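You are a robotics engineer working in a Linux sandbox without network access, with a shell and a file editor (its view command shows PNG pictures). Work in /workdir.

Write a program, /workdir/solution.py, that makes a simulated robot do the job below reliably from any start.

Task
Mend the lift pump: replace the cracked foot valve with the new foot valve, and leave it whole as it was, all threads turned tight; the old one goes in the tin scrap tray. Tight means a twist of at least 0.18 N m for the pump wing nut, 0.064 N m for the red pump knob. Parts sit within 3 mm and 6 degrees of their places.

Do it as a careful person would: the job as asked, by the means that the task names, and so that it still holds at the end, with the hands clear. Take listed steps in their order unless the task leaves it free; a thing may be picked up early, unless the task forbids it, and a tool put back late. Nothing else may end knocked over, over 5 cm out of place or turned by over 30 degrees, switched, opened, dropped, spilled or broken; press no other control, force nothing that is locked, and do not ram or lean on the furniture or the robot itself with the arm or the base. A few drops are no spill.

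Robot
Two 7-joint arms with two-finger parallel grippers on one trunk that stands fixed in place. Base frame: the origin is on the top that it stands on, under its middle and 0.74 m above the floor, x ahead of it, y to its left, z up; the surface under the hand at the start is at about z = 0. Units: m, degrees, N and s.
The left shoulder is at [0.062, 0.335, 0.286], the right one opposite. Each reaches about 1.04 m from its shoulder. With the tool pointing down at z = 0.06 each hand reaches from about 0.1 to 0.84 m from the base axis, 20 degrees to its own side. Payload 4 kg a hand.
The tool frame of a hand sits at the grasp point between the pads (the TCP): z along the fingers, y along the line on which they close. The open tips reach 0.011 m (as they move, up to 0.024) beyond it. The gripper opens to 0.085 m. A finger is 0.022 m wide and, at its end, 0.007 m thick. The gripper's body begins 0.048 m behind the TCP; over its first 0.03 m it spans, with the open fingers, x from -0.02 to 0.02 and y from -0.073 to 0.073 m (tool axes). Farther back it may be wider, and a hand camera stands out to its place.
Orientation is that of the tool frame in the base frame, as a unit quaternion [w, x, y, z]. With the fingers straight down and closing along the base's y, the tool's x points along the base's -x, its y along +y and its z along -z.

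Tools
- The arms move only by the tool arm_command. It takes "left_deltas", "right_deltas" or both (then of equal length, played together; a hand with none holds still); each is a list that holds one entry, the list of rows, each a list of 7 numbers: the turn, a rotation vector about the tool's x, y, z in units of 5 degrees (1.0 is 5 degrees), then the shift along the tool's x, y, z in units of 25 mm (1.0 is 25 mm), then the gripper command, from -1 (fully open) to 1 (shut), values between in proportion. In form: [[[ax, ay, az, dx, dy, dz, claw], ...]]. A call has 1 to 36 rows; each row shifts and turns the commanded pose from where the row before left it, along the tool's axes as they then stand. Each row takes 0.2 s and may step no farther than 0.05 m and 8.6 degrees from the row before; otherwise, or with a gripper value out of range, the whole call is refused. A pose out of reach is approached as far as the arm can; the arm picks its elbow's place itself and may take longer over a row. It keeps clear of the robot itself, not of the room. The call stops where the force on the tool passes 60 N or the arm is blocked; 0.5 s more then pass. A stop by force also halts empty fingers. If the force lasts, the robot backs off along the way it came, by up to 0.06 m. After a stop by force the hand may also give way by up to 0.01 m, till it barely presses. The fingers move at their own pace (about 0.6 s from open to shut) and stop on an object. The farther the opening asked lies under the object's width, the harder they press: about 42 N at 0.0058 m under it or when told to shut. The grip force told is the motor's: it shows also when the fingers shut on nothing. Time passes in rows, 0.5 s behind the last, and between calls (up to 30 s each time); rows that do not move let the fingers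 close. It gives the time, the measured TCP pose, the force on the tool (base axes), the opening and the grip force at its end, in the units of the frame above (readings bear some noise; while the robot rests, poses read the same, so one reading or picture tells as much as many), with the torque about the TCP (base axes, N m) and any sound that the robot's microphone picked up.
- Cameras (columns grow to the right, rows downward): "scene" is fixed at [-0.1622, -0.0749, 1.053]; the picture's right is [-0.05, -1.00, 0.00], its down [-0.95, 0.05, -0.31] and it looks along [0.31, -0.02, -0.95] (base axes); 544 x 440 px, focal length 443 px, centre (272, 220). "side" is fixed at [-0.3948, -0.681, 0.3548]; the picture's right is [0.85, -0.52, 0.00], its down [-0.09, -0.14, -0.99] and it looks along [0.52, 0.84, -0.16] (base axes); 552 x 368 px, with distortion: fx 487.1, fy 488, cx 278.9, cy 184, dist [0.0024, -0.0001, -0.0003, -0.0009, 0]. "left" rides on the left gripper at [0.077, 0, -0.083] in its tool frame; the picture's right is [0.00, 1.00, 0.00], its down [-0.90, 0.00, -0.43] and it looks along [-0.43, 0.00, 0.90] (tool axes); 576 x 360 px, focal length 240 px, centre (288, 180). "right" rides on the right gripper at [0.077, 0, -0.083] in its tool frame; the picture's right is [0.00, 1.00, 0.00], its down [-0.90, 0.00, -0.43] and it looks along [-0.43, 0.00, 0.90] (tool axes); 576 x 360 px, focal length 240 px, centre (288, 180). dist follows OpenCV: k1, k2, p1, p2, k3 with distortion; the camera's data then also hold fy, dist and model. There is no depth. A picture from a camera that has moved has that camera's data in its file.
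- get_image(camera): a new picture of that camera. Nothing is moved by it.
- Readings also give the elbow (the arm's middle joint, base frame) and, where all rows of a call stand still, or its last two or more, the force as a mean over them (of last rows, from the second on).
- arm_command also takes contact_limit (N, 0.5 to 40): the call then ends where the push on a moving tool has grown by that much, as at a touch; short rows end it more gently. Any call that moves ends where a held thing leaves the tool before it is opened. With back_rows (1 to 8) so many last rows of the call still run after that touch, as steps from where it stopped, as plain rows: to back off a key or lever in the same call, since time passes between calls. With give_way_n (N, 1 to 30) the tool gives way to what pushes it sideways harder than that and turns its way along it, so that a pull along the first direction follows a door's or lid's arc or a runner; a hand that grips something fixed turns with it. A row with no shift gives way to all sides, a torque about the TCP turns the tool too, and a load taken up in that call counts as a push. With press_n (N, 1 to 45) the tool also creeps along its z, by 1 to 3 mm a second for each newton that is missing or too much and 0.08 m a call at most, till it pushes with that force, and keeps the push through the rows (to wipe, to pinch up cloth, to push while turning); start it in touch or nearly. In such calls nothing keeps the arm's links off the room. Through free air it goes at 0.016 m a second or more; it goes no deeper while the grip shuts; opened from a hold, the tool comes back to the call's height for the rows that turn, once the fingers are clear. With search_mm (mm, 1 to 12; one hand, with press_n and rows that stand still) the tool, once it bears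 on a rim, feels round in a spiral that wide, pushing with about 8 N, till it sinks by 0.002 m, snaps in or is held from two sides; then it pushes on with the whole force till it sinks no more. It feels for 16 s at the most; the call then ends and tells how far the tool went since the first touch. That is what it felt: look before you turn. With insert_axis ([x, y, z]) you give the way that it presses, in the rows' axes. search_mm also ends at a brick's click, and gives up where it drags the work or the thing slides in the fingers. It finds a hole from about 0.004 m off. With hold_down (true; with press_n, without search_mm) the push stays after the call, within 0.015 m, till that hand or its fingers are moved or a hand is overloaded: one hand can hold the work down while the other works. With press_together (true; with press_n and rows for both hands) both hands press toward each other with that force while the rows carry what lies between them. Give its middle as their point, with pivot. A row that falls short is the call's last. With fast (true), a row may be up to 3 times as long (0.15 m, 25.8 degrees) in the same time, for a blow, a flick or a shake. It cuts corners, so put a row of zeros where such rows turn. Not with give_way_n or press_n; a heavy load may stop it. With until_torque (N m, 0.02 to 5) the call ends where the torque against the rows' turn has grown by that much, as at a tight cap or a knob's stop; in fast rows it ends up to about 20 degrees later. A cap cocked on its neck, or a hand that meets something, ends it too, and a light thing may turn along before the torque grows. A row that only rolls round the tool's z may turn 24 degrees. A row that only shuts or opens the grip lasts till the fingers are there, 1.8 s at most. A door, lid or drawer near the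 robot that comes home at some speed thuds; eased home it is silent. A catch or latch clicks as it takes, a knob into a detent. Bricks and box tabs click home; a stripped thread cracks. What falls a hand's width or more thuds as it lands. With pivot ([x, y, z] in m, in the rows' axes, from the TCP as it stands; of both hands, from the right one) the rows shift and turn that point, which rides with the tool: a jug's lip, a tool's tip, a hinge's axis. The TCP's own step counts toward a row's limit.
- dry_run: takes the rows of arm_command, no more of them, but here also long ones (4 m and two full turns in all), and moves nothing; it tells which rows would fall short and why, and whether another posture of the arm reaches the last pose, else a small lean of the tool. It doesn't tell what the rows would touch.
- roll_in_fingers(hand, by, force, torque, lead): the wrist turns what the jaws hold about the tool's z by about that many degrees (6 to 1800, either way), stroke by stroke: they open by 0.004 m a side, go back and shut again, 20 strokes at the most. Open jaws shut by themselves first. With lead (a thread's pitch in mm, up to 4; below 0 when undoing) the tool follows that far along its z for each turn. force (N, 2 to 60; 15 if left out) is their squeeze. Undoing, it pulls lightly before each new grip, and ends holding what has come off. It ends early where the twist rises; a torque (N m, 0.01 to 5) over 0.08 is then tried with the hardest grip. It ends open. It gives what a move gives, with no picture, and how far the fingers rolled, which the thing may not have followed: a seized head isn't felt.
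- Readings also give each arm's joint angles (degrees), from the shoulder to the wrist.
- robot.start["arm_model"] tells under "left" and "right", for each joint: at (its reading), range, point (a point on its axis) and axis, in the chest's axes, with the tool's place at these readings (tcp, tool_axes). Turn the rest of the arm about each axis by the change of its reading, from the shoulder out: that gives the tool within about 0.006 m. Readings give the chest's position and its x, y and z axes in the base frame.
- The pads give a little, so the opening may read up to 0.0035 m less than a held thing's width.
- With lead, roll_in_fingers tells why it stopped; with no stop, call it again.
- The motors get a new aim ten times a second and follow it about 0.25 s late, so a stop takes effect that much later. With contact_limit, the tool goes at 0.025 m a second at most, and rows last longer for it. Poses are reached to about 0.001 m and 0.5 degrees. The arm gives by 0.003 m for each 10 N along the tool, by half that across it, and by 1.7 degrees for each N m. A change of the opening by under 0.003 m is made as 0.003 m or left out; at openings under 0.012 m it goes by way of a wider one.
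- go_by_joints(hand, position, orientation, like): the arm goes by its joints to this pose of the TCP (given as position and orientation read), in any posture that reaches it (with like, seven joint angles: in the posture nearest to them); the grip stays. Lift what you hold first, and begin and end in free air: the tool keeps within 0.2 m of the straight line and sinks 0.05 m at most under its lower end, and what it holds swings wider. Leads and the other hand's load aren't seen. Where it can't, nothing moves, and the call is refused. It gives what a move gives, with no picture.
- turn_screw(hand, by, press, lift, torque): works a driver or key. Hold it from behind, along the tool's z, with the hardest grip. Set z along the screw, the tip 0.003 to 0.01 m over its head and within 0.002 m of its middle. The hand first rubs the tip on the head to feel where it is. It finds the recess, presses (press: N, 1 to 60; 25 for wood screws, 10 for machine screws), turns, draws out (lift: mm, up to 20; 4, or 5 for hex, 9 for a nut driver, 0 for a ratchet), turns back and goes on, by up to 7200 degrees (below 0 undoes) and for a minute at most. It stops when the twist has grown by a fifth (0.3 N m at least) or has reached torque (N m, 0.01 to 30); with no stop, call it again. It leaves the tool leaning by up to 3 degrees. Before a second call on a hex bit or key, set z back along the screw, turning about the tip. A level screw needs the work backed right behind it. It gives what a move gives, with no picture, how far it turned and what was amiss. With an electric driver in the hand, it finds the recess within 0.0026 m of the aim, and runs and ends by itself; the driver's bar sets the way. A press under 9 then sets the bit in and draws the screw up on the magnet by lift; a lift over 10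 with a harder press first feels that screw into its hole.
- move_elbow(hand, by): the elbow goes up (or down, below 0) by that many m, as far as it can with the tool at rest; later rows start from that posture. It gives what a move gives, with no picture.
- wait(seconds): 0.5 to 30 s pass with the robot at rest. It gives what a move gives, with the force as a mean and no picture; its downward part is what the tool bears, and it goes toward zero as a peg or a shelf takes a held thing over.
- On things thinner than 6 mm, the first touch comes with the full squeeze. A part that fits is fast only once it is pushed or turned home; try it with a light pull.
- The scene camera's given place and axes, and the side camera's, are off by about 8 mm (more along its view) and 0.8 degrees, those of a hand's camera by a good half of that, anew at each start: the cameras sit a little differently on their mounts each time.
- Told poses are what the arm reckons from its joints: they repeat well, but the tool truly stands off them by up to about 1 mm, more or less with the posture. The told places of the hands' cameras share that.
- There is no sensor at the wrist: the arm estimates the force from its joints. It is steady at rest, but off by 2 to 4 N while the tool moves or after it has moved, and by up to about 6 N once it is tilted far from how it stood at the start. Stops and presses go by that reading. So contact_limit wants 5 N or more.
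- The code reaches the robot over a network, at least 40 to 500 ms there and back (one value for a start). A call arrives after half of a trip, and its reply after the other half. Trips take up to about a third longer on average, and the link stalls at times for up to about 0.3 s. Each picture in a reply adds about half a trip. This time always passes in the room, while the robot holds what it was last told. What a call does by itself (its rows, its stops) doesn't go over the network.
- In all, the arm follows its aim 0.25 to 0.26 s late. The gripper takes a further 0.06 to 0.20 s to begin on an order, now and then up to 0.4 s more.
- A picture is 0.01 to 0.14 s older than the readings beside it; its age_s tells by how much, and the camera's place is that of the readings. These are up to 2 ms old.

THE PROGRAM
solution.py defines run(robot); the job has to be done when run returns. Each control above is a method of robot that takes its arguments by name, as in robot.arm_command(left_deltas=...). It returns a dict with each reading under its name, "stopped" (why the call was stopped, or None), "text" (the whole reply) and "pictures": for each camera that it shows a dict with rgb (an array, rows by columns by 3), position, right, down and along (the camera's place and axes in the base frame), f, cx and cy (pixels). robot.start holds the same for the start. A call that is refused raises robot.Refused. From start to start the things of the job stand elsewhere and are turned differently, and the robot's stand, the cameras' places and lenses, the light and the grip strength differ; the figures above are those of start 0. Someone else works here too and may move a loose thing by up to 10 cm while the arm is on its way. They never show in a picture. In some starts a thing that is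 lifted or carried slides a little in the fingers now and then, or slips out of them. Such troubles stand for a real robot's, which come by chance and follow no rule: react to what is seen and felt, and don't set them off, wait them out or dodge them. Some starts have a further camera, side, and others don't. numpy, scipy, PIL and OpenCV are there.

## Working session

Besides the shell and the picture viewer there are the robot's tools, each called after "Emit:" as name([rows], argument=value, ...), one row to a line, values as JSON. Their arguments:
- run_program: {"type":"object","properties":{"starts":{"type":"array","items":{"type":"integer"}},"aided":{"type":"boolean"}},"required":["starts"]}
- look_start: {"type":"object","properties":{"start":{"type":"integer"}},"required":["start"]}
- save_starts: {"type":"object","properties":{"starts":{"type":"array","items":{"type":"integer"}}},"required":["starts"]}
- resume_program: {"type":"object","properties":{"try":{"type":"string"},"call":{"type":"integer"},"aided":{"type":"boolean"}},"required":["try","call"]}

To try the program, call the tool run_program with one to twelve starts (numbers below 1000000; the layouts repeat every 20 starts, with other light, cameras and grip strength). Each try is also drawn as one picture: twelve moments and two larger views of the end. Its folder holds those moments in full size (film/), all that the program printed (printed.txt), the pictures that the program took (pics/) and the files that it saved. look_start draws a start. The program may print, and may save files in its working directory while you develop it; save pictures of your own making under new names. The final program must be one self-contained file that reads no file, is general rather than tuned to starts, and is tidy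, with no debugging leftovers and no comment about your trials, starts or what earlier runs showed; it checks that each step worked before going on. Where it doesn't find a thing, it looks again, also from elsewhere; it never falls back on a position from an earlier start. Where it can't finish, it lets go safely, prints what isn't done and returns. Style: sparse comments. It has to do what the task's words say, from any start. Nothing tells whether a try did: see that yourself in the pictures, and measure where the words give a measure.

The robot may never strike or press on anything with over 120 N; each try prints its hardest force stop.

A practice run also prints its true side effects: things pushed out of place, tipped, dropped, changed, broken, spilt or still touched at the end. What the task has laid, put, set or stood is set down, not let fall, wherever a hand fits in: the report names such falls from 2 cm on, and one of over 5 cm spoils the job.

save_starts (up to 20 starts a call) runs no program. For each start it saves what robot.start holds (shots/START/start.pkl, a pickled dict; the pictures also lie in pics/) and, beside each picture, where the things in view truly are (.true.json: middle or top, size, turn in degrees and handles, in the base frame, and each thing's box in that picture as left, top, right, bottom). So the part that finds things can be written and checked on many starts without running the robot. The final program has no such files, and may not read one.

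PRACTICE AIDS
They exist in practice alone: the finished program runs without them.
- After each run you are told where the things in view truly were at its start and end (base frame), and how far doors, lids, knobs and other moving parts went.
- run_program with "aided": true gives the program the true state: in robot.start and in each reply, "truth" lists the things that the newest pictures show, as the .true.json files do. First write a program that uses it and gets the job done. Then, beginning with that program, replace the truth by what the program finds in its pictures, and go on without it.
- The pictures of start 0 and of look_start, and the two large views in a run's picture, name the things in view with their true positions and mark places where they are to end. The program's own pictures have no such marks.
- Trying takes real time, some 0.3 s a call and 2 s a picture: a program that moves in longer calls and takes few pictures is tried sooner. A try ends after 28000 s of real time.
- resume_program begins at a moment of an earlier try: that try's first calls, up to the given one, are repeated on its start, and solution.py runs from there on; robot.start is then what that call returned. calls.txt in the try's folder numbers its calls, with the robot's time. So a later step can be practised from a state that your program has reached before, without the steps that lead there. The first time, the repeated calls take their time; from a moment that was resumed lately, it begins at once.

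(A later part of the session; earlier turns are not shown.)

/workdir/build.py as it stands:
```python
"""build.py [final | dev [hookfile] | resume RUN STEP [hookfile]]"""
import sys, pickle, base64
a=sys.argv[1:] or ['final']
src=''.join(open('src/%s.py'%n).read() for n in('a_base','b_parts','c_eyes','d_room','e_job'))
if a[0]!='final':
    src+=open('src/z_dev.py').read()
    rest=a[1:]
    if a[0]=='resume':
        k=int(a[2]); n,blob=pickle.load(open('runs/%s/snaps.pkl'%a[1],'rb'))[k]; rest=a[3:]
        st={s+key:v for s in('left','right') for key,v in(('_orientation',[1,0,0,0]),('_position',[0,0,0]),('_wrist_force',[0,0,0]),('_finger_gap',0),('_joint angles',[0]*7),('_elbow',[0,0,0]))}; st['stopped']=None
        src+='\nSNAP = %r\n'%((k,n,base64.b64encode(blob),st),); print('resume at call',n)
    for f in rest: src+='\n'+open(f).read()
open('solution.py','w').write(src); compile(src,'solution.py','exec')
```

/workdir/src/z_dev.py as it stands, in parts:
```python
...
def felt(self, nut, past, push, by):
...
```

Emit:
run_program(starts=[200,201,202,203,204,205,206,207,208,209], aided=false)

```text
start 200: the program ran to its end; ended at 502 s after 257 calls; force stops 0; side effects: none; picture: runs/036_start200/film.png
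truly, at the start (base frame, m): new foot valve middle [0.031, -0.11, 0.011], turned -149.0 degrees; pump barrel middle [0.19, -0.045, 0.075], turned -90.0 degrees; pump plunger middle [0.21, -0.045, 0.119], turned -90.0 degrees; white rod guide middle [0.21, -0.045, 0.123], turned -90.0 degrees; pump cover middle [0.21, -0.045, 0.142], turned -90.0 degrees; pump wing nut middle [0.21, 0.011, 0.153], turned -90.0 degrees; pump wing nut middle [0.21, -0.101, 0.153], turned -90.0 degrees; red pump knob middle [0.21, -0.045, 0.195], turned -90.0 degrees; tin scrap tray top [0.3, 0.136, 0.004], turned -111.0 degrees; leaflet middle [0.575, 0.014, 0.133], turned -99.0 degrees; tin scrap tray middle [0.3, 0.136, 0.012], turned -111.0 degrees
truly, at the end (base frame, m): new foot valve middle [0.209, -0.045, 0.041], turned -104.0 degrees; pump barrel middle [0.19, -0.045, 0.075], turned -90.0 degrees; pump plunger middle [0.21, -0.046, 0.119], turned -90.0 degrees; white rod guide middle [0.21, -0.045, 0.123], turned -90.0 degrees; pump cover middle [0.21, -0.045, 0.142], turned -91.0 degrees; pump wing nut middle [0.21, 0.011, 0.153], turned -93.0 degrees; pump wing nut middle [0.21, -0.101, 0.153], turned -91.0 degrees; red pump knob middle [0.21, -0.046, 0.195], turned -90.0 degrees; cracked foot valve middle [0.302, 0.139, 0.015], turned -45.0 degrees; tin scrap tray top [0.3, 0.136, 0.004], turned -111.0 degrees; tin scrap tray middle [0.3, 0.136, 0.012], turned -111.0 degrees
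The pump is mended.

start 201: the program ran to its end; ended at 433 s after 257 calls; force stops 0; side effects: none; picture: runs/036_start201/film.png
truly, at the start (base frame, m): new foot valve middle [0.295, -0.184, 0.011], turned 110.0 degrees; pump barrel middle [0.19, 0.055, 0.075], turned -90.0 degrees; pump plunger middle [0.21, 0.055, 0.119], turned -90.0 degrees; white rod guide middle [0.21, 0.055, 0.123], turned -90.0 degrees; pump cover middle [0.21, 0.055, 0.142], turned -90.0 degrees; pump wing nut middle [0.21, 0.111, 0.153], turned -90.0 degrees; pump wing nut middle [0.21, -0.001, 0.153], turned -90.0 degrees; red pump knob middle [0.21, 0.055, 0.195], turned -90.0 degrees; tin scrap tray top [0.182, 0.245, 0.004], turned -101.0 degrees; leaflet middle [0.532, 0.06, 0.133], turned -105.0 degrees; tin scrap tray middle [0.182, 0.245, 0.012], turned -101.0 degrees
truly, at the end (base frame, m): new foot valve middle [0.21, 0.056, 0.041], turned 122.0 degrees; pump barrel middle [0.191, 0.055, 0.075], turned -91.0 degrees; pump plunger middle [0.212, 0.055, 0.119], turned -90.0 degrees; white rod guide middle [0.211, 0.055, 0.123], turned -90.0 degrees; pump cover middle [0.211, 0.055, 0.142], turned -90.0 degrees; pump wing nut middle [0.21, 0.111, 0.153], turned -91.0 degrees; pump wing nut middle [0.21, -0.001, 0.153], turned -89.0 degrees; red pump knob middle [0.212, 0.055, 0.195], turned -90.0 degrees; cracked foot valve middle [0.187, 0.252, 0.015], turned 150.0 degrees; tin scrap tray top [0.182, 0.245, 0.004], turned -101.0 degrees
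The pump is mended.

start 202: the program ran to its end; ended at 646 s after 327 calls; force stops 0; side effects: none; picture: runs/036_start202/film.png
truly, at the start (base frame, m): new foot valve middle [0.287, -0.381, 0.011], turned 31.0 degrees; pump barrel middle [0.19, 0.005, 0.075], turned -90.0 degrees; pump plunger middle [0.21, 0.005, 0.119], turned -90.0 degrees; pump cover middle [0.21, 0.005, 0.142], turned -90.0 degrees; pump wing nut middle [0.21, 0.061, 0.153], turned -90.0 degrees; pump wing nut middle [0.21, -0.051, 0.153], turned -90.0 degrees; red pump knob middle [0.21, 0.005, 0.195], turned -90.0 degrees; tin scrap tray top [0.115, 0.208, 0.004], turned -97.0 degrees; leaflet middle [0.529, -0.124, 0.133], turned -94.0 degrees
truly, at the end (base frame, m): new foot valve middle [0.211, 0.006, 0.041], turned 105.0 degrees; pump barrel middle [0.191, 0.005, 0.075], turned -91.0 degrees; pump plunger middle [0.211, 0.005, 0.119], turned -90.0 degrees; white rod guide middle [0.21, 0.005, 0.123], turned -90.0 degrees; pump cover middle [0.21, 0.005, 0.142], turned -90.0 degrees; pump wing nut middle [0.21, 0.061, 0.153], turned -111.0 degrees; pump wing nut middle [0.21, -0.051, 0.153], turned -59.0 degrees; red pump knob middle [0.211, 0.005, 0.195], turned -90.0 degrees; cracked foot valve middle [0.118, 0.207, 0.015], turned 120.0 degrees; tin scrap tray top [0.115, 0.208, 0.004], turned -97.0 degrees; leaflet middle [0.529, -0.124, 0.133], turned -94.0 degrees
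Trying again: the second wing nut did not come tight on the cover
The pump is mended.

start 203: the program ran to its end; ended at 547 s after 332 calls; force stops 0; side effects: none; picture: runs/036_start203/film.png
truly, at the start (base frame, m): new foot valve middle [0.241, 0.221, 0.011], turned 2.0 degrees; pump barrel middle [0.455, 0.11, 0.075], turned -180.0 degrees; pump plunger middle [0.455, 0.09, 0.119], turned 180.0 degrees; white rod guide middle [0.455, 0.09, 0.123], turned 180.0 degrees; pump cover middle [0.455, 0.09, 0.142], turned -180.0 degrees; pump wing nut middle [0.511, 0.09, 0.153], turned -180.0 degrees; pump wing nut middle [0.399, 0.09, 0.153], turned -180.0 degrees; red pump knob middle [0.455, 0.09, 0.195], turned 180.0 degrees; tin scrap tray top [0.675, 0.172, 0.004], turned -170.0 degrees; leaflet middle [0.524, -0.305, 0.133], turned -174.0 degrees
truly, at the end (base frame, m): new foot valve middle [0.454, 0.09, 0.041], turned -53.0 degrees; pump barrel middle [0.454, 0.109, 0.075], turned -180.0 degrees; pump plunger middle [0.454, 0.089, 0.119], turned -146.0 degrees; pump cover middle [0.454, 0.09, 0.142], turned 179.0 degrees; pump wing nut middle [0.511, 0.09, 0.153], turned -11.0 degrees; pump wing nut middle [0.399, 0.09, 0.153], turned -147.0 degrees; red pump knob middle [0.454, 0.089, 0.195], turned -146.0 degrees; cracked foot valve middle [0.677, 0.164, 0.015], turned -165.0 degrees; tin scrap tray top [0.675, 0.172, 0.004], turned -170.0 degrees
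Trying again: the plunger slipped out
The pump is mended.

start 204: the program ran to its end; ended at 439 s after 258 calls; force stops 0; side effects: none; picture: runs/036_start204/film.png
truly, at the start (base frame, m): new foot valve middle [0.261, -0.146, 0.011], turned 106.0 degrees; pump barrel middle [0.24, 0.105, 0.075], turned -90.0 degrees; pump plunger middle [0.26, 0.105, 0.119], turned -90.0 degrees; pump cover middle [0.26, 0.105, 0.142], turned -90.0 degrees; pump wing nut middle [0.26, 0.161, 0.153], turned -90.0 degrees; pump wing nut middle [0.26, 0.049, 0.153], turned -90.0 degrees; red pump knob middle [0.26, 0.105, 0.195], turned -90.0 degrees; tin scrap tray top [0.222, 0.343, 0.004], turned -75.0 degrees; leaflet middle [0.602, -0.003, 0.133], turned -75.0 degrees; tin scrap tray middle [0.222, 0.343, 0.012], turned -75.0 degrees
truly, at the end (base frame, m): new foot valve middle [0.26, 0.104, 0.041], turned 98.0 degrees; pump barrel middle [0.241, 0.104, 0.075], turned -89.0 degrees; pump plunger middle [0.26, 0.105, 0.119], turned -90.0 degrees; pump cover middle [0.26, 0.105, 0.142], turned -90.0 degrees; pump wing nut middle [0.26, 0.161, 0.153], turned -90.0 degrees; pump wing nut middle [0.26, 0.049, 0.153], turned -70.0 degrees; red pump knob middle [0.26, 0.105, 0.195], turned -90.0 degrees; cracked foot valve middle [0.229, 0.35, 0.015], turned -150.0 degrees; tin scrap tray top [0.222, 0.343, 0.004], turned -75.0 degrees
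The pump is mended.

start 205: the program ran to its end; ended at 576 s after 331 calls; force stops 0; side effects: none; picture: runs/036_start205/film.png
truly, at the start (base frame, m): new foot valve middle [0.063, -0.11, 0.011], turned -47.0 degrees; pump barrel middle [0.19, 0.005, 0.075], turned -90.0 degrees; pump plunger middle [0.21, 0.005, 0.119], turned -90.0 degrees; white rod guide middle [0.21, 0.005, 0.123], turned -90.0 degrees; pump cover middle [0.21, 0.005, 0.142], turned -90.0 degrees; pump wing nut middle [0.21, 0.061, 0.153], turned -90.0 degrees; pump wing nut middle [0.21, -0.051, 0.153], turned -90.0 degrees; red pump knob middle [0.21, 0.005, 0.195], turned -90.0 degrees; tin scrap tray top [0.16, 0.197, 0.004], turned -58.0 degrees; leaflet middle [0.505, 0.006, 0.133], turned -97.0 degrees; tin scrap tray middle [0.16, 0.197, 0.012], turned -58.0 degrees
truly, at the end (base frame, m): new foot valve middle [0.21, 0.005, 0.041], turned 4.0 degrees; pump barrel middle [0.191, 0.005, 0.075], turned -92.0 degrees; pump plunger middle [0.211, 0.005, 0.119], turned -89.0 degrees; white rod guide middle [0.21, 0.004, 0.123], turned -90.0 degrees; pump cover middle [0.21, 0.004, 0.142], turned -90.0 degrees; pump wing nut middle [0.21, 0.061, 0.153], turned -90.0 degrees; pump wing nut middle [0.21, -0.051, 0.153], turned -86.0 degrees; red pump knob middle [0.211, 0.005, 0.195], turned -89.0 degrees; cracked foot valve middle [0.166, 0.201, 0.015], turned -164.0 degrees; tin scrap tray top [0.16, 0.197, 0.004], turned -58.0 degrees
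Trying again: the plunger slipped out
The pump is mended.

start 206: the program ran to its end; ended at 558 s after 272 calls; force stops 0; side effects: none; picture: runs/036_start206/film.png
truly, at the start (base frame, m): new foot valve middle [0.073, -0.187, 0.011], turned 27.0 degrees; pump barrel middle [0.19, 0.055, 0.075], turned -90.0 degrees; pump plunger middle [0.21, 0.055, 0.119], turned -90.0 degrees; white rod guide middle [0.21, 0.055, 0.123], turned -90.0 degrees; pump cover middle [0.21, 0.055, 0.142], turned -90.0 degrees; pump wing nut middle [0.21, 0.111, 0.153], turned -90.0 degrees; pump wing nut middle [0.21, -0.001, 0.153], turned -90.0 degrees; red pump knob middle [0.21, 0.055, 0.195], turned -90.0 degrees; tin scrap tray top [0.315, 0.229, 0.004], turned -63.0 degrees; leaflet middle [0.62, -0.004, 0.133], turned -89.0 degrees; tin scrap tray middle [0.315, 0.229, 0.012], turned -63.0 degrees
truly, at the end (base frame, m): new foot valve middle [0.21, 0.055, 0.041], turned -48.0 degrees; pump barrel middle [0.191, 0.055, 0.075], turned -90.0 degrees; pump plunger middle [0.211, 0.056, 0.119], turned -90.0 degrees; white rod guide middle [0.21, 0.056, 0.123], turned -90.0 degrees; pump cover middle [0.21, 0.056, 0.142], turned -90.0 degrees; pump wing nut middle [0.21, 0.111, 0.153], turned -90.0 degrees; pump wing nut middle [0.21, -0.001, 0.153], turned -72.0 degrees; red pump knob middle [0.211, 0.056, 0.195], turned -90.0 degrees; cracked foot valve middle [0.324, 0.234, 0.015], turned -120.0 degrees; tin scrap tray top [0.317, 0.229, 0.004], turned -63.0 degrees
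The pump is mended.

start 207: the program ran to its end; ended at 531 s after 289 calls; force stops 0; side effects: none; picture: runs/036_start207/film.png
truly, at the start (base frame, m): new foot valve middle [0.543, 0.237, 0.011], turned -44.0 degrees; pump barrel middle [0.455, 0.11, 0.075], turned -180.0 degrees; pump plunger middle [0.455, 0.09, 0.119], turned 180.0 degrees; white rod guide middle [0.455, 0.09, 0.123], turned 180.0 degrees; pump cover middle [0.455, 0.09, 0.142], turned -180.0 degrees; pump wing nut middle [0.511, 0.09, 0.153], turned -180.0 degrees; pump wing nut middle [0.399, 0.09, 0.153], turned -180.0 degrees; red pump knob middle [0.455, 0.09, 0.195], turned 180.0 degrees; tin scrap tray top [0.634, 0.019, 0.004], turned 171.0 degrees; leaflet middle [0.47, -0.231, 0.133], turned 178.0 degrees; tin scrap tray middle [0.634, 0.019, 0.012], turned 171.0 degrees
truly, at the end (base frame, m): new foot valve middle [0.455, 0.09, 0.041], turned -3.0 degrees; pump barrel middle [0.455, 0.11, 0.075], turned 177.0 degrees; pump plunger middle [0.455, 0.089, 0.119], turned 180.0 degrees; white rod guide middle [0.455, 0.09, 0.123], turned 180.0 degrees; pump cover middle [0.455, 0.09, 0.142], turned 180.0 degrees; pump wing nut middle [0.511, 0.09, 0.153], turned 177.0 degrees; pump wing nut middle [0.399, 0.09, 0.153], turned -170.0 degrees; red pump knob middle [0.455, 0.089, 0.195], turned 180.0 degrees; cracked foot valve middle [0.633, 0.016, 0.015], turned 180.0 degrees; tin scrap tray top [0.634, 0.019, 0.004], turned 171.0 degrees
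The pump is mended.

start 208: the program ran to its end; ended at 458 s after 276 calls; force stops 0; side effects: none; picture: runs/036_start208/film.png
truly, at the start (base frame, m): new foot valve middle [0.23, -0.228, 0.011], turned -1.0 degrees; pump barrel middle [0.24, 0.155, 0.075], turned -90.0 degrees; pump plunger middle [0.26, 0.155, 0.119], turned -90.0 degrees; pump cover middle [0.26, 0.155, 0.142], turned -90.0 degrees; pump wing nut middle [0.26, 0.211, 0.153], turned -90.0 degrees; pump wing nut middle [0.26, 0.099, 0.153], turned -90.0 degrees; red pump knob middle [0.26, 0.155, 0.195], turned -90.0 degrees; tin scrap tray top [0.271, 0.398, 0.004], turned -69.0 degrees; leaflet middle [0.561, 0.188, 0.133], turned -84.0 degrees; tin scrap tray middle [0.271, 0.398, 0.012], turned -69.0 degrees
truly, at the end (base frame, m): new foot valve middle [0.261, 0.154, 0.041], turned 111.0 degrees; pump barrel middle [0.241, 0.155, 0.075], turned -92.0 degrees; pump plunger middle [0.26, 0.155, 0.119], turned -90.0 degrees; pump cover middle [0.26, 0.155, 0.142], turned -90.0 degrees; pump wing nut middle [0.26, 0.211, 0.153], turned -92.0 degrees; pump wing nut middle [0.26, 0.099, 0.153], turned -79.0 degrees; red pump knob middle [0.26, 0.155, 0.195], turned -90.0 degrees; cracked foot valve middle [0.279, 0.4, 0.015], turned -135.0 degrees; tin scrap tray top [0.271, 0.398, 0.004], turned -69.0 degrees
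The pump is mended.

start 209: the program ran to its end; ended at 542 s after 310 calls; force stops 0; side effects: none; picture: runs/036_start209/film.png
truly, at the start (base frame, m): new foot valve middle [0.199, -0.187, 0.011], turned 149.0 degrees; pump barrel middle [0.19, 0.005, 0.075], turned -90.0 degrees; pump plunger middle [0.21, 0.005, 0.119], turned -90.0 degrees; white rod guide middle [0.21, 0.005, 0.123], turned -90.0 degrees; pump cover middle [0.21, 0.005, 0.142], turned -90.0 degrees; pump wing nut middle [0.21, 0.061, 0.153], turned -90.0 degrees; pump wing nut middle [0.21, -0.051, 0.153], turned -90.0 degrees; red pump knob middle [0.21, 0.005, 0.195], turned -90.0 degrees; tin scrap tray top [0.209, 0.237, 0.004], turned -102.0 degrees; leaflet middle [0.542, -0.1, 0.133], turned -102.0 degrees
truly, at the end (base frame, m): new foot valve middle [0.21, 0.004, 0.041], turned -122.0 degrees; pump barrel middle [0.19, 0.005, 0.075], turned -92.0 degrees; pump plunger middle [0.21, 0.005, 0.119], turned -90.0 degrees; white rod guide middle [0.21, 0.005, 0.123], turned -90.0 degrees; pump cover middle [0.209, 0.005, 0.142], turned -90.0 degrees; pump wing nut middle [0.21, 0.061, 0.153], turned -93.0 degrees; pump wing nut middle [0.21, -0.051, 0.153], turned -96.0 degrees; red pump knob middle [0.21, 0.005, 0.195], turned -90.0 degrees; cracked foot valve middle [0.212, 0.245, 0.015], turned -150.0 degrees; tin scrap tray top [0.209, 0.237, 0.004], turned -102.0 degrees; leaflet middle [0.542, -0.1, 0.133], turned -102.0 degrees
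Trying again: the first wing nut does not take the thread
The pump is mended.
```

View /workdir/runs/036_start202/film.png

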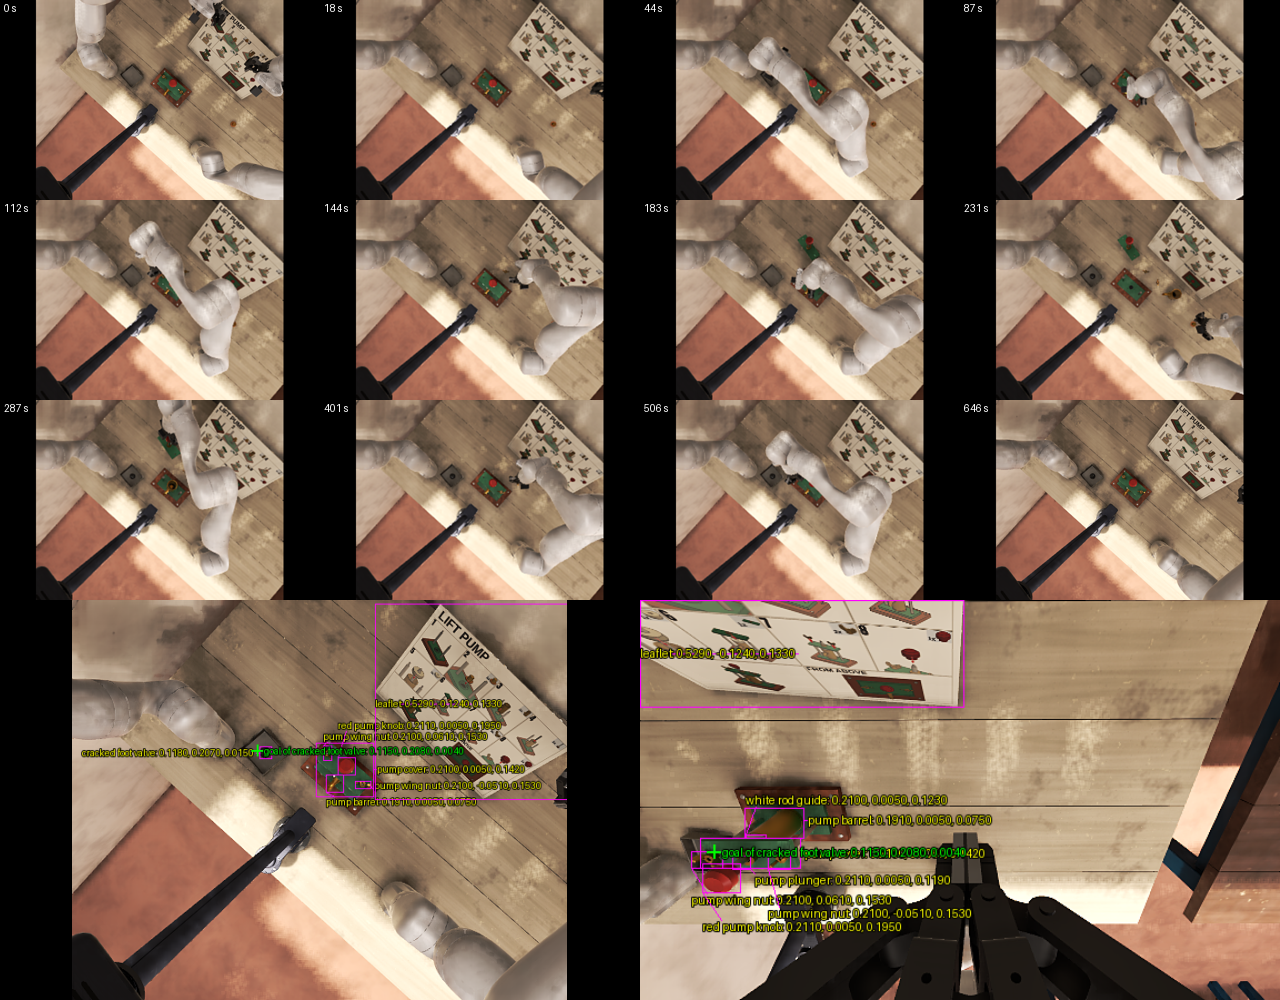

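View /workdir/runs/036_start203/film.png

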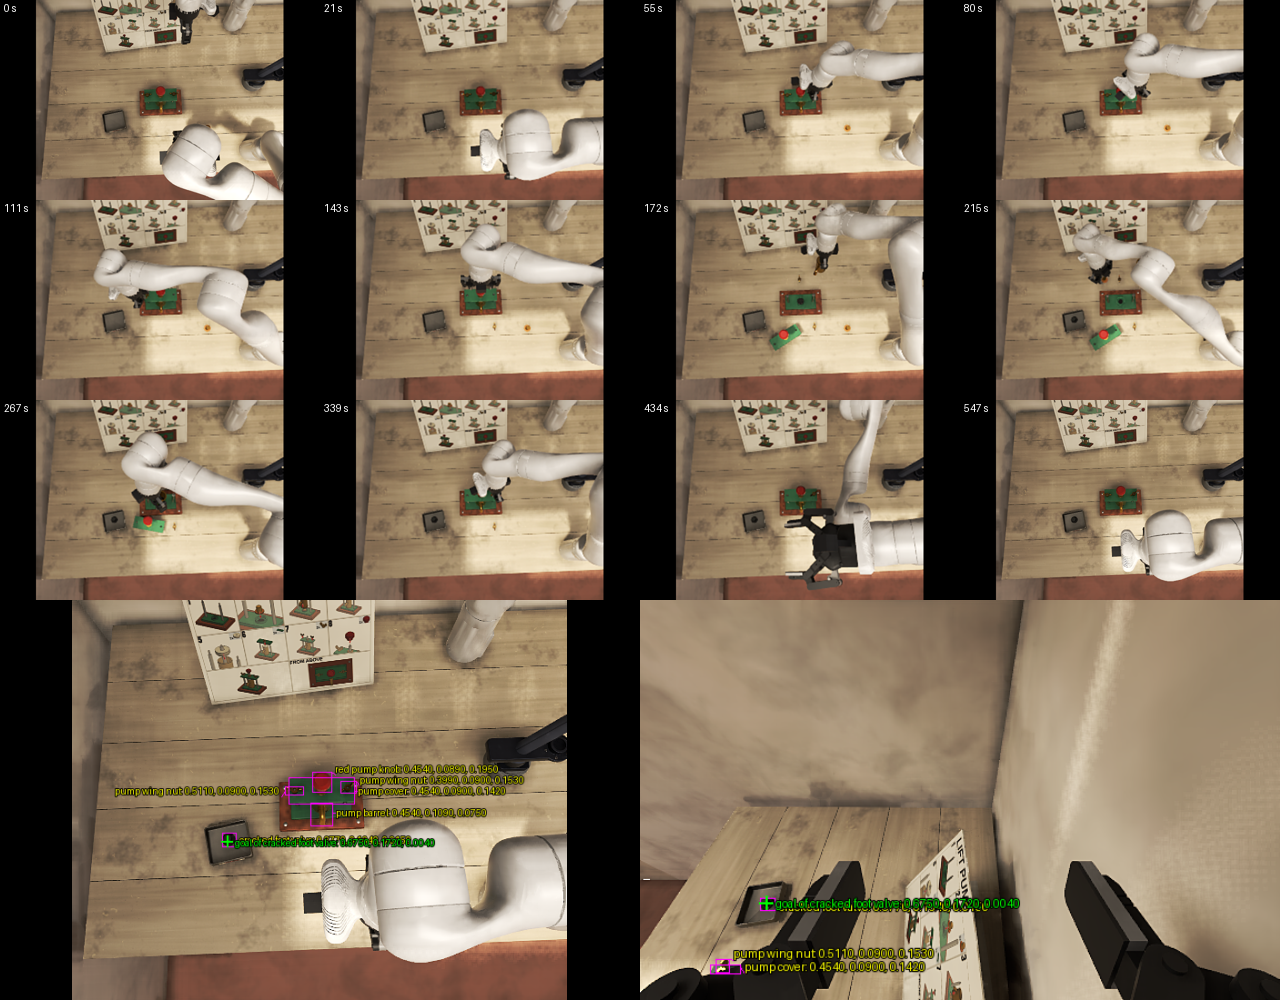

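```bash
cd /workdir; ls runs/036_start202 runs/036_start202/pics | head -80; sed -n 225,330p runs/036_start202/calls.txt | awk '{printf "%s:%s:%s ", $1,$2,substr($4,1,3)}'
```

```text
runs/036_start202:
calls.txt
film
film.png
pics
printed.txt
solution.py

runs/036_start202/pics:
000_left.json
000_left.png
000_right.json
000_right.png
000_scene.json
000_scene.png
000_side.json
000_side.png
007_scene.json
007_scene.png
014_right.json
014_right.png
019_right.json
019_right.png
023_right.json
023_right.png
028_right.json
028_right.png
042_right.json
042_right.png
053_right.json
053_right.png
060_right.json
060_right.png
074_right.json
074_right.png
085_right.json
085_right.png
090_right.json
090_right.png
094_right.json
094_right.png
103_right.json
103_right.png
109_right.json
109_right.png
112_right.json
112_right.png
121_right.json
121_right.png
127_right.json
127_right.png
130_right.json
130_right.png
139_right.json
139_right.png
148_right.json
148_right.png
157_right.json
157_right.png
162_right.json
162_right.png
165_right.json
165_right.png
174_right.json
174_right.png
180_right.json
180_right.png
183_right.json
183_right.png
192_right.json
192_right.png
195_right.json
195_right.png
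200_right.json
200_right.png
212_right.json
212_right.png
221_right.json
221_right.png
231_right.json
225:411.6:get 226:412.8:arm 227:414.5:arm 228:417.1:arm 229:418.0:arm 230:419.0:arm 231:420.6:arm 232:421.7:arm 233:422.9:arm 234:423.2:get 235:425.4:arm 236:426.4:arm 237:427.9:arm 238:441.9:arm 239:456.0:arm 240:463.4:arm 241:464.6:arm 242:465.8:arm 243:467.0:arm 244:468.2:arm 245:469.4:arm 246:470.6:arm 247:471.8:arm 248:473.0:arm 249:474.2:arm 250:475.4:arm 251:476.6:arm 252:477.9:arm 253:479.0:arm 254:480.2:arm 255:481.4:arm 256:482.9:arm 257:484.9:arm 258:485.2:get 259:487.4:arm 260:488.4:arm 261:489.8:arm 262:497.8:arm 263:505.8:arm 264:511.8:arm 265:512.7:arm 266:514.7:arm 267:515.0:get 268:516.4:arm 269:519.2:arm 270:520.6:arm 271:523.4:arm 272:524.5:arm 273:525.9:arm 274:526.3:dry 275:530.2:arm 276:530.5:get 277:531.6:arm 278:533.9:arm 279:535.1:arm 280:536.2:arm 281:536.5:get 282:538.1:arm 283:539.0:arm 284:541.3:wai 285:541.7:dry 286:543.1:arm 287:543.4:get 288:544.6:arm 289:547.4:arm 290:548.7:arm 291:549.8:arm 292:551.0:arm 293:551.3:dry 294:554.9:arm 295:555.2:get 296:556.3:arm 297:557.8:arm 298:575.3:arm 299:577.9:arm 300:578.9:arm 301:579.9:arm 302:581.5:arm 303:582.9:arm 304:583.9:arm 305:584.2:get 306:586.4:arm 307:587.5:arm 308:589.0:arm 309:603.0:arm 310:617.1:arm 311:624.5:arm 312:625.7:arm 313:626.9:arm 314:628.1:arm 315:629.3:arm 316:630.5:arm 317:631.7:arm 318:632.9:arm 319:634.0:arm 320:635.2:arm 321:636.4:arm 322:637.6:arm 323:638.8:arm 324:640.0:arm 325:641.6:arm 326:641.9:dry 327:646.3:arm 
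```

```bash
cd /workdir; python3 - <<'EOF'
s=open('build.py').read()
s=s.replace("""    src+=open('src/z_dev.py').read()
""","""    src=src.replace("            hardest = max(hardest, push)\\n","            self.felt(nut, by - seat, push, by)\\n            hardest = max(hardest, push)\\n")
    src+=open('src/z_dev.py').read()
""")
open('build.py','w').write(s)
EOF
python3 build.py dev; grep -c "self.felt" solution.py
```

```text
1
```

Emit:
run_program(starts=[202,209,203,205], aided=true)

```text
start 202: the program ran to its end; ended at 498 s after 260 calls; force stops 0; side effects: none; picture: runs/037_start202/film.png
truly, at the start (base frame, m): new foot valve middle [0.287, -0.381, 0.011], turned 31.0 degrees; pump barrel middle [0.19, 0.005, 0.075], turned -90.0 degrees; pump plunger middle [0.21, 0.005, 0.119], turned -90.0 degrees; pump cover middle [0.21, 0.005, 0.142], turned -90.0 degrees; pump wing nut middle [0.21, 0.061, 0.153], turned -90.0 degrees; pump wing nut middle [0.21, -0.051, 0.153], turned -90.0 degrees; red pump knob middle [0.21, 0.005, 0.195], turned -90.0 degrees; tin scrap tray top [0.115, 0.208, 0.004], turned -97.0 degrees; leaflet middle [0.529, -0.124, 0.133], turned -94.0 degrees
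truly, at the end (base frame, m): new foot valve middle [0.211, 0.005, 0.041], turned 107.0 degrees; pump barrel middle [0.191, 0.005, 0.075], turned -91.0 degrees; pump plunger middle [0.211, 0.005, 0.119], turned -90.0 degrees; white rod guide middle [0.211, 0.005, 0.123], turned -90.0 degrees; pump cover middle [0.21, 0.005, 0.142], turned -90.0 degrees; pump wing nut middle [0.21, 0.061, 0.153], turned -90.0 degrees; pump wing nut middle [0.21, -0.051, 0.153], turned -77.0 degrees; red pump knob middle [0.211, 0.005, 0.195], turned -90.0 degrees; cracked foot valve middle [0.117, 0.207, 0.015], turned -150.0 degrees; tin scrap tray top [0.115, 0.208, 0.004], turned -97.0 degrees; leaflet middle [0.529, -0.124, 0.133], turned -94.0 degrees
The pump is mended.

start 209: the program ran to its end; ended at 498 s after 279 calls; force stops 0; side effects: none; picture: runs/037_start209/film.png
truly, at the start (base frame, m): new foot valve middle [0.199, -0.187, 0.011], turned 149.0 degrees; pump barrel middle [0.19, 0.005, 0.075], turned -90.0 degrees; pump plunger middle [0.21, 0.005, 0.119], turned -90.0 degrees; white rod guide middle [0.21, 0.005, 0.123], turned -90.0 degrees; pump cover middle [0.21, 0.005, 0.142], turned -90.0 degrees; pump wing nut middle [0.21, 0.061, 0.153], turned -90.0 degrees; pump wing nut middle [0.21, -0.051, 0.153], turned -90.0 degrees; red pump knob middle [0.21, 0.005, 0.195], turned -90.0 degrees; tin scrap tray top [0.209, 0.237, 0.004], turned -102.0 degrees; leaflet middle [0.542, -0.1, 0.133], turned -102.0 degrees
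truly, at the end (base frame, m): new foot valve middle [0.211, 0.004, 0.041], turned -120.0 degrees; pump barrel middle [0.19, 0.005, 0.075], turned -92.0 degrees; pump plunger middle [0.21, 0.005, 0.119], turned -90.0 degrees; white rod guide middle [0.21, 0.005, 0.123], turned -90.0 degrees; pump cover middle [0.21, 0.005, 0.142], turned -90.0 degrees; pump wing nut middle [0.21, 0.061, 0.153], turned -93.0 degrees; pump wing nut middle [0.21, -0.051, 0.153], turned -81.0 degrees; red pump knob middle [0.21, 0.005, 0.195], turned -90.0 degrees; cracked foot valve middle [0.212, 0.241, 0.015], turned -150.0 degrees; tin scrap tray top [0.209, 0.237, 0.004], turned -102.0 degrees; leaflet middle [0.542, -0.1, 0.133], turned -102.0 degrees
The pump is mended.

start 203: the program ran to its end; ended at 483 s after 312 calls; force stops 0; side effects: none; picture: runs/037_start203/film.png
truly, at the start (base frame, m): new foot valve middle [0.241, 0.221, 0.011], turned 2.0 degrees; pump barrel middle [0.455, 0.11, 0.075], turned -180.0 degrees; pump plunger middle [0.455, 0.09, 0.119], turned 180.0 degrees; white rod guide middle [0.455, 0.09, 0.123], turned 180.0 degrees; pump cover middle [0.455, 0.09, 0.142], turned -180.0 degrees; pump wing nut middle [0.511, 0.09, 0.153], turned -180.0 degrees; pump wing nut middle [0.399, 0.09, 0.153], turned -180.0 degrees; red pump knob middle [0.455, 0.09, 0.195], turned 180.0 degrees; tin scrap tray top [0.675, 0.172, 0.004], turned -170.0 degrees; leaflet middle [0.524, -0.305, 0.133], turned -174.0 degrees
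truly, at the end (base frame, m): new foot valve middle [0.454, 0.089, 0.041], turned -18.0 degrees; pump barrel middle [0.455, 0.109, 0.075], turned 178.0 degrees; pump plunger middle [0.455, 0.09, 0.119], turned 179.0 degrees; pump cover middle [0.456, 0.09, 0.142], turned 179.0 degrees; pump wing nut middle [0.511, 0.09, 0.153], turned -152.0 degrees; pump wing nut middle [0.399, 0.09, 0.153], turned -175.0 degrees; red pump knob middle [0.455, 0.09, 0.195], turned 179.0 degrees; cracked foot valve middle [0.675, 0.17, 0.015], turned -165.0 degrees; tin scrap tray top [0.675, 0.172, 0.004], turned -170.0 degrees
The pump is mended.

start 205: the program ran to its end; ended at 558 s after 322 calls; force stops 0; side effects: none; picture: runs/037_start205/film.png
truly, at the start (base frame, m): new foot valve middle [0.063, -0.11, 0.011], turned -47.0 degrees; pump barrel middle [0.19, 0.005, 0.075], turned -90.0 degrees; pump plunger middle [0.21, 0.005, 0.119], turned -90.0 degrees; white rod guide middle [0.21, 0.005, 0.123], turned -90.0 degrees; pump cover middle [0.21, 0.005, 0.142], turned -90.0 degrees; pump wing nut middle [0.21, 0.061, 0.153], turned -90.0 degrees; pump wing nut middle [0.21, -0.051, 0.153], turned -90.0 degrees; red pump knob middle [0.21, 0.005, 0.195], turned -90.0 degrees; tin scrap tray top [0.16, 0.197, 0.004], turned -58.0 degrees; leaflet middle [0.505, 0.006, 0.133], turned -97.0 degrees; tin scrap tray middle [0.16, 0.197, 0.012], turned -58.0 degrees
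truly, at the end (base frame, m): new foot valve middle [0.209, 0.004, 0.041], turned -39.0 degrees; pump barrel middle [0.191, 0.005, 0.075], turned -92.0 degrees; pump plunger middle [0.21, 0.005, 0.119], turned -90.0 degrees; white rod guide middle [0.21, 0.004, 0.123], turned -90.0 degrees; pump cover middle [0.21, 0.004, 0.142], turned -90.0 degrees; pump wing nut middle [0.21, 0.061, 0.153], turned -90.0 degrees; pump wing nut middle [0.21, -0.051, 0.153], turned -85.0 degrees; red pump knob middle [0.21, 0.005, 0.195], turned -90.0 degrees; cracked foot valve middle [0.16, 0.197, 0.015], turned -96.0 degrees; tin scrap tray top [0.16, 0.197, 0.004], turned -58.0 degrees
Trying again: the cracked valve slipped out
The pump is mended.
```

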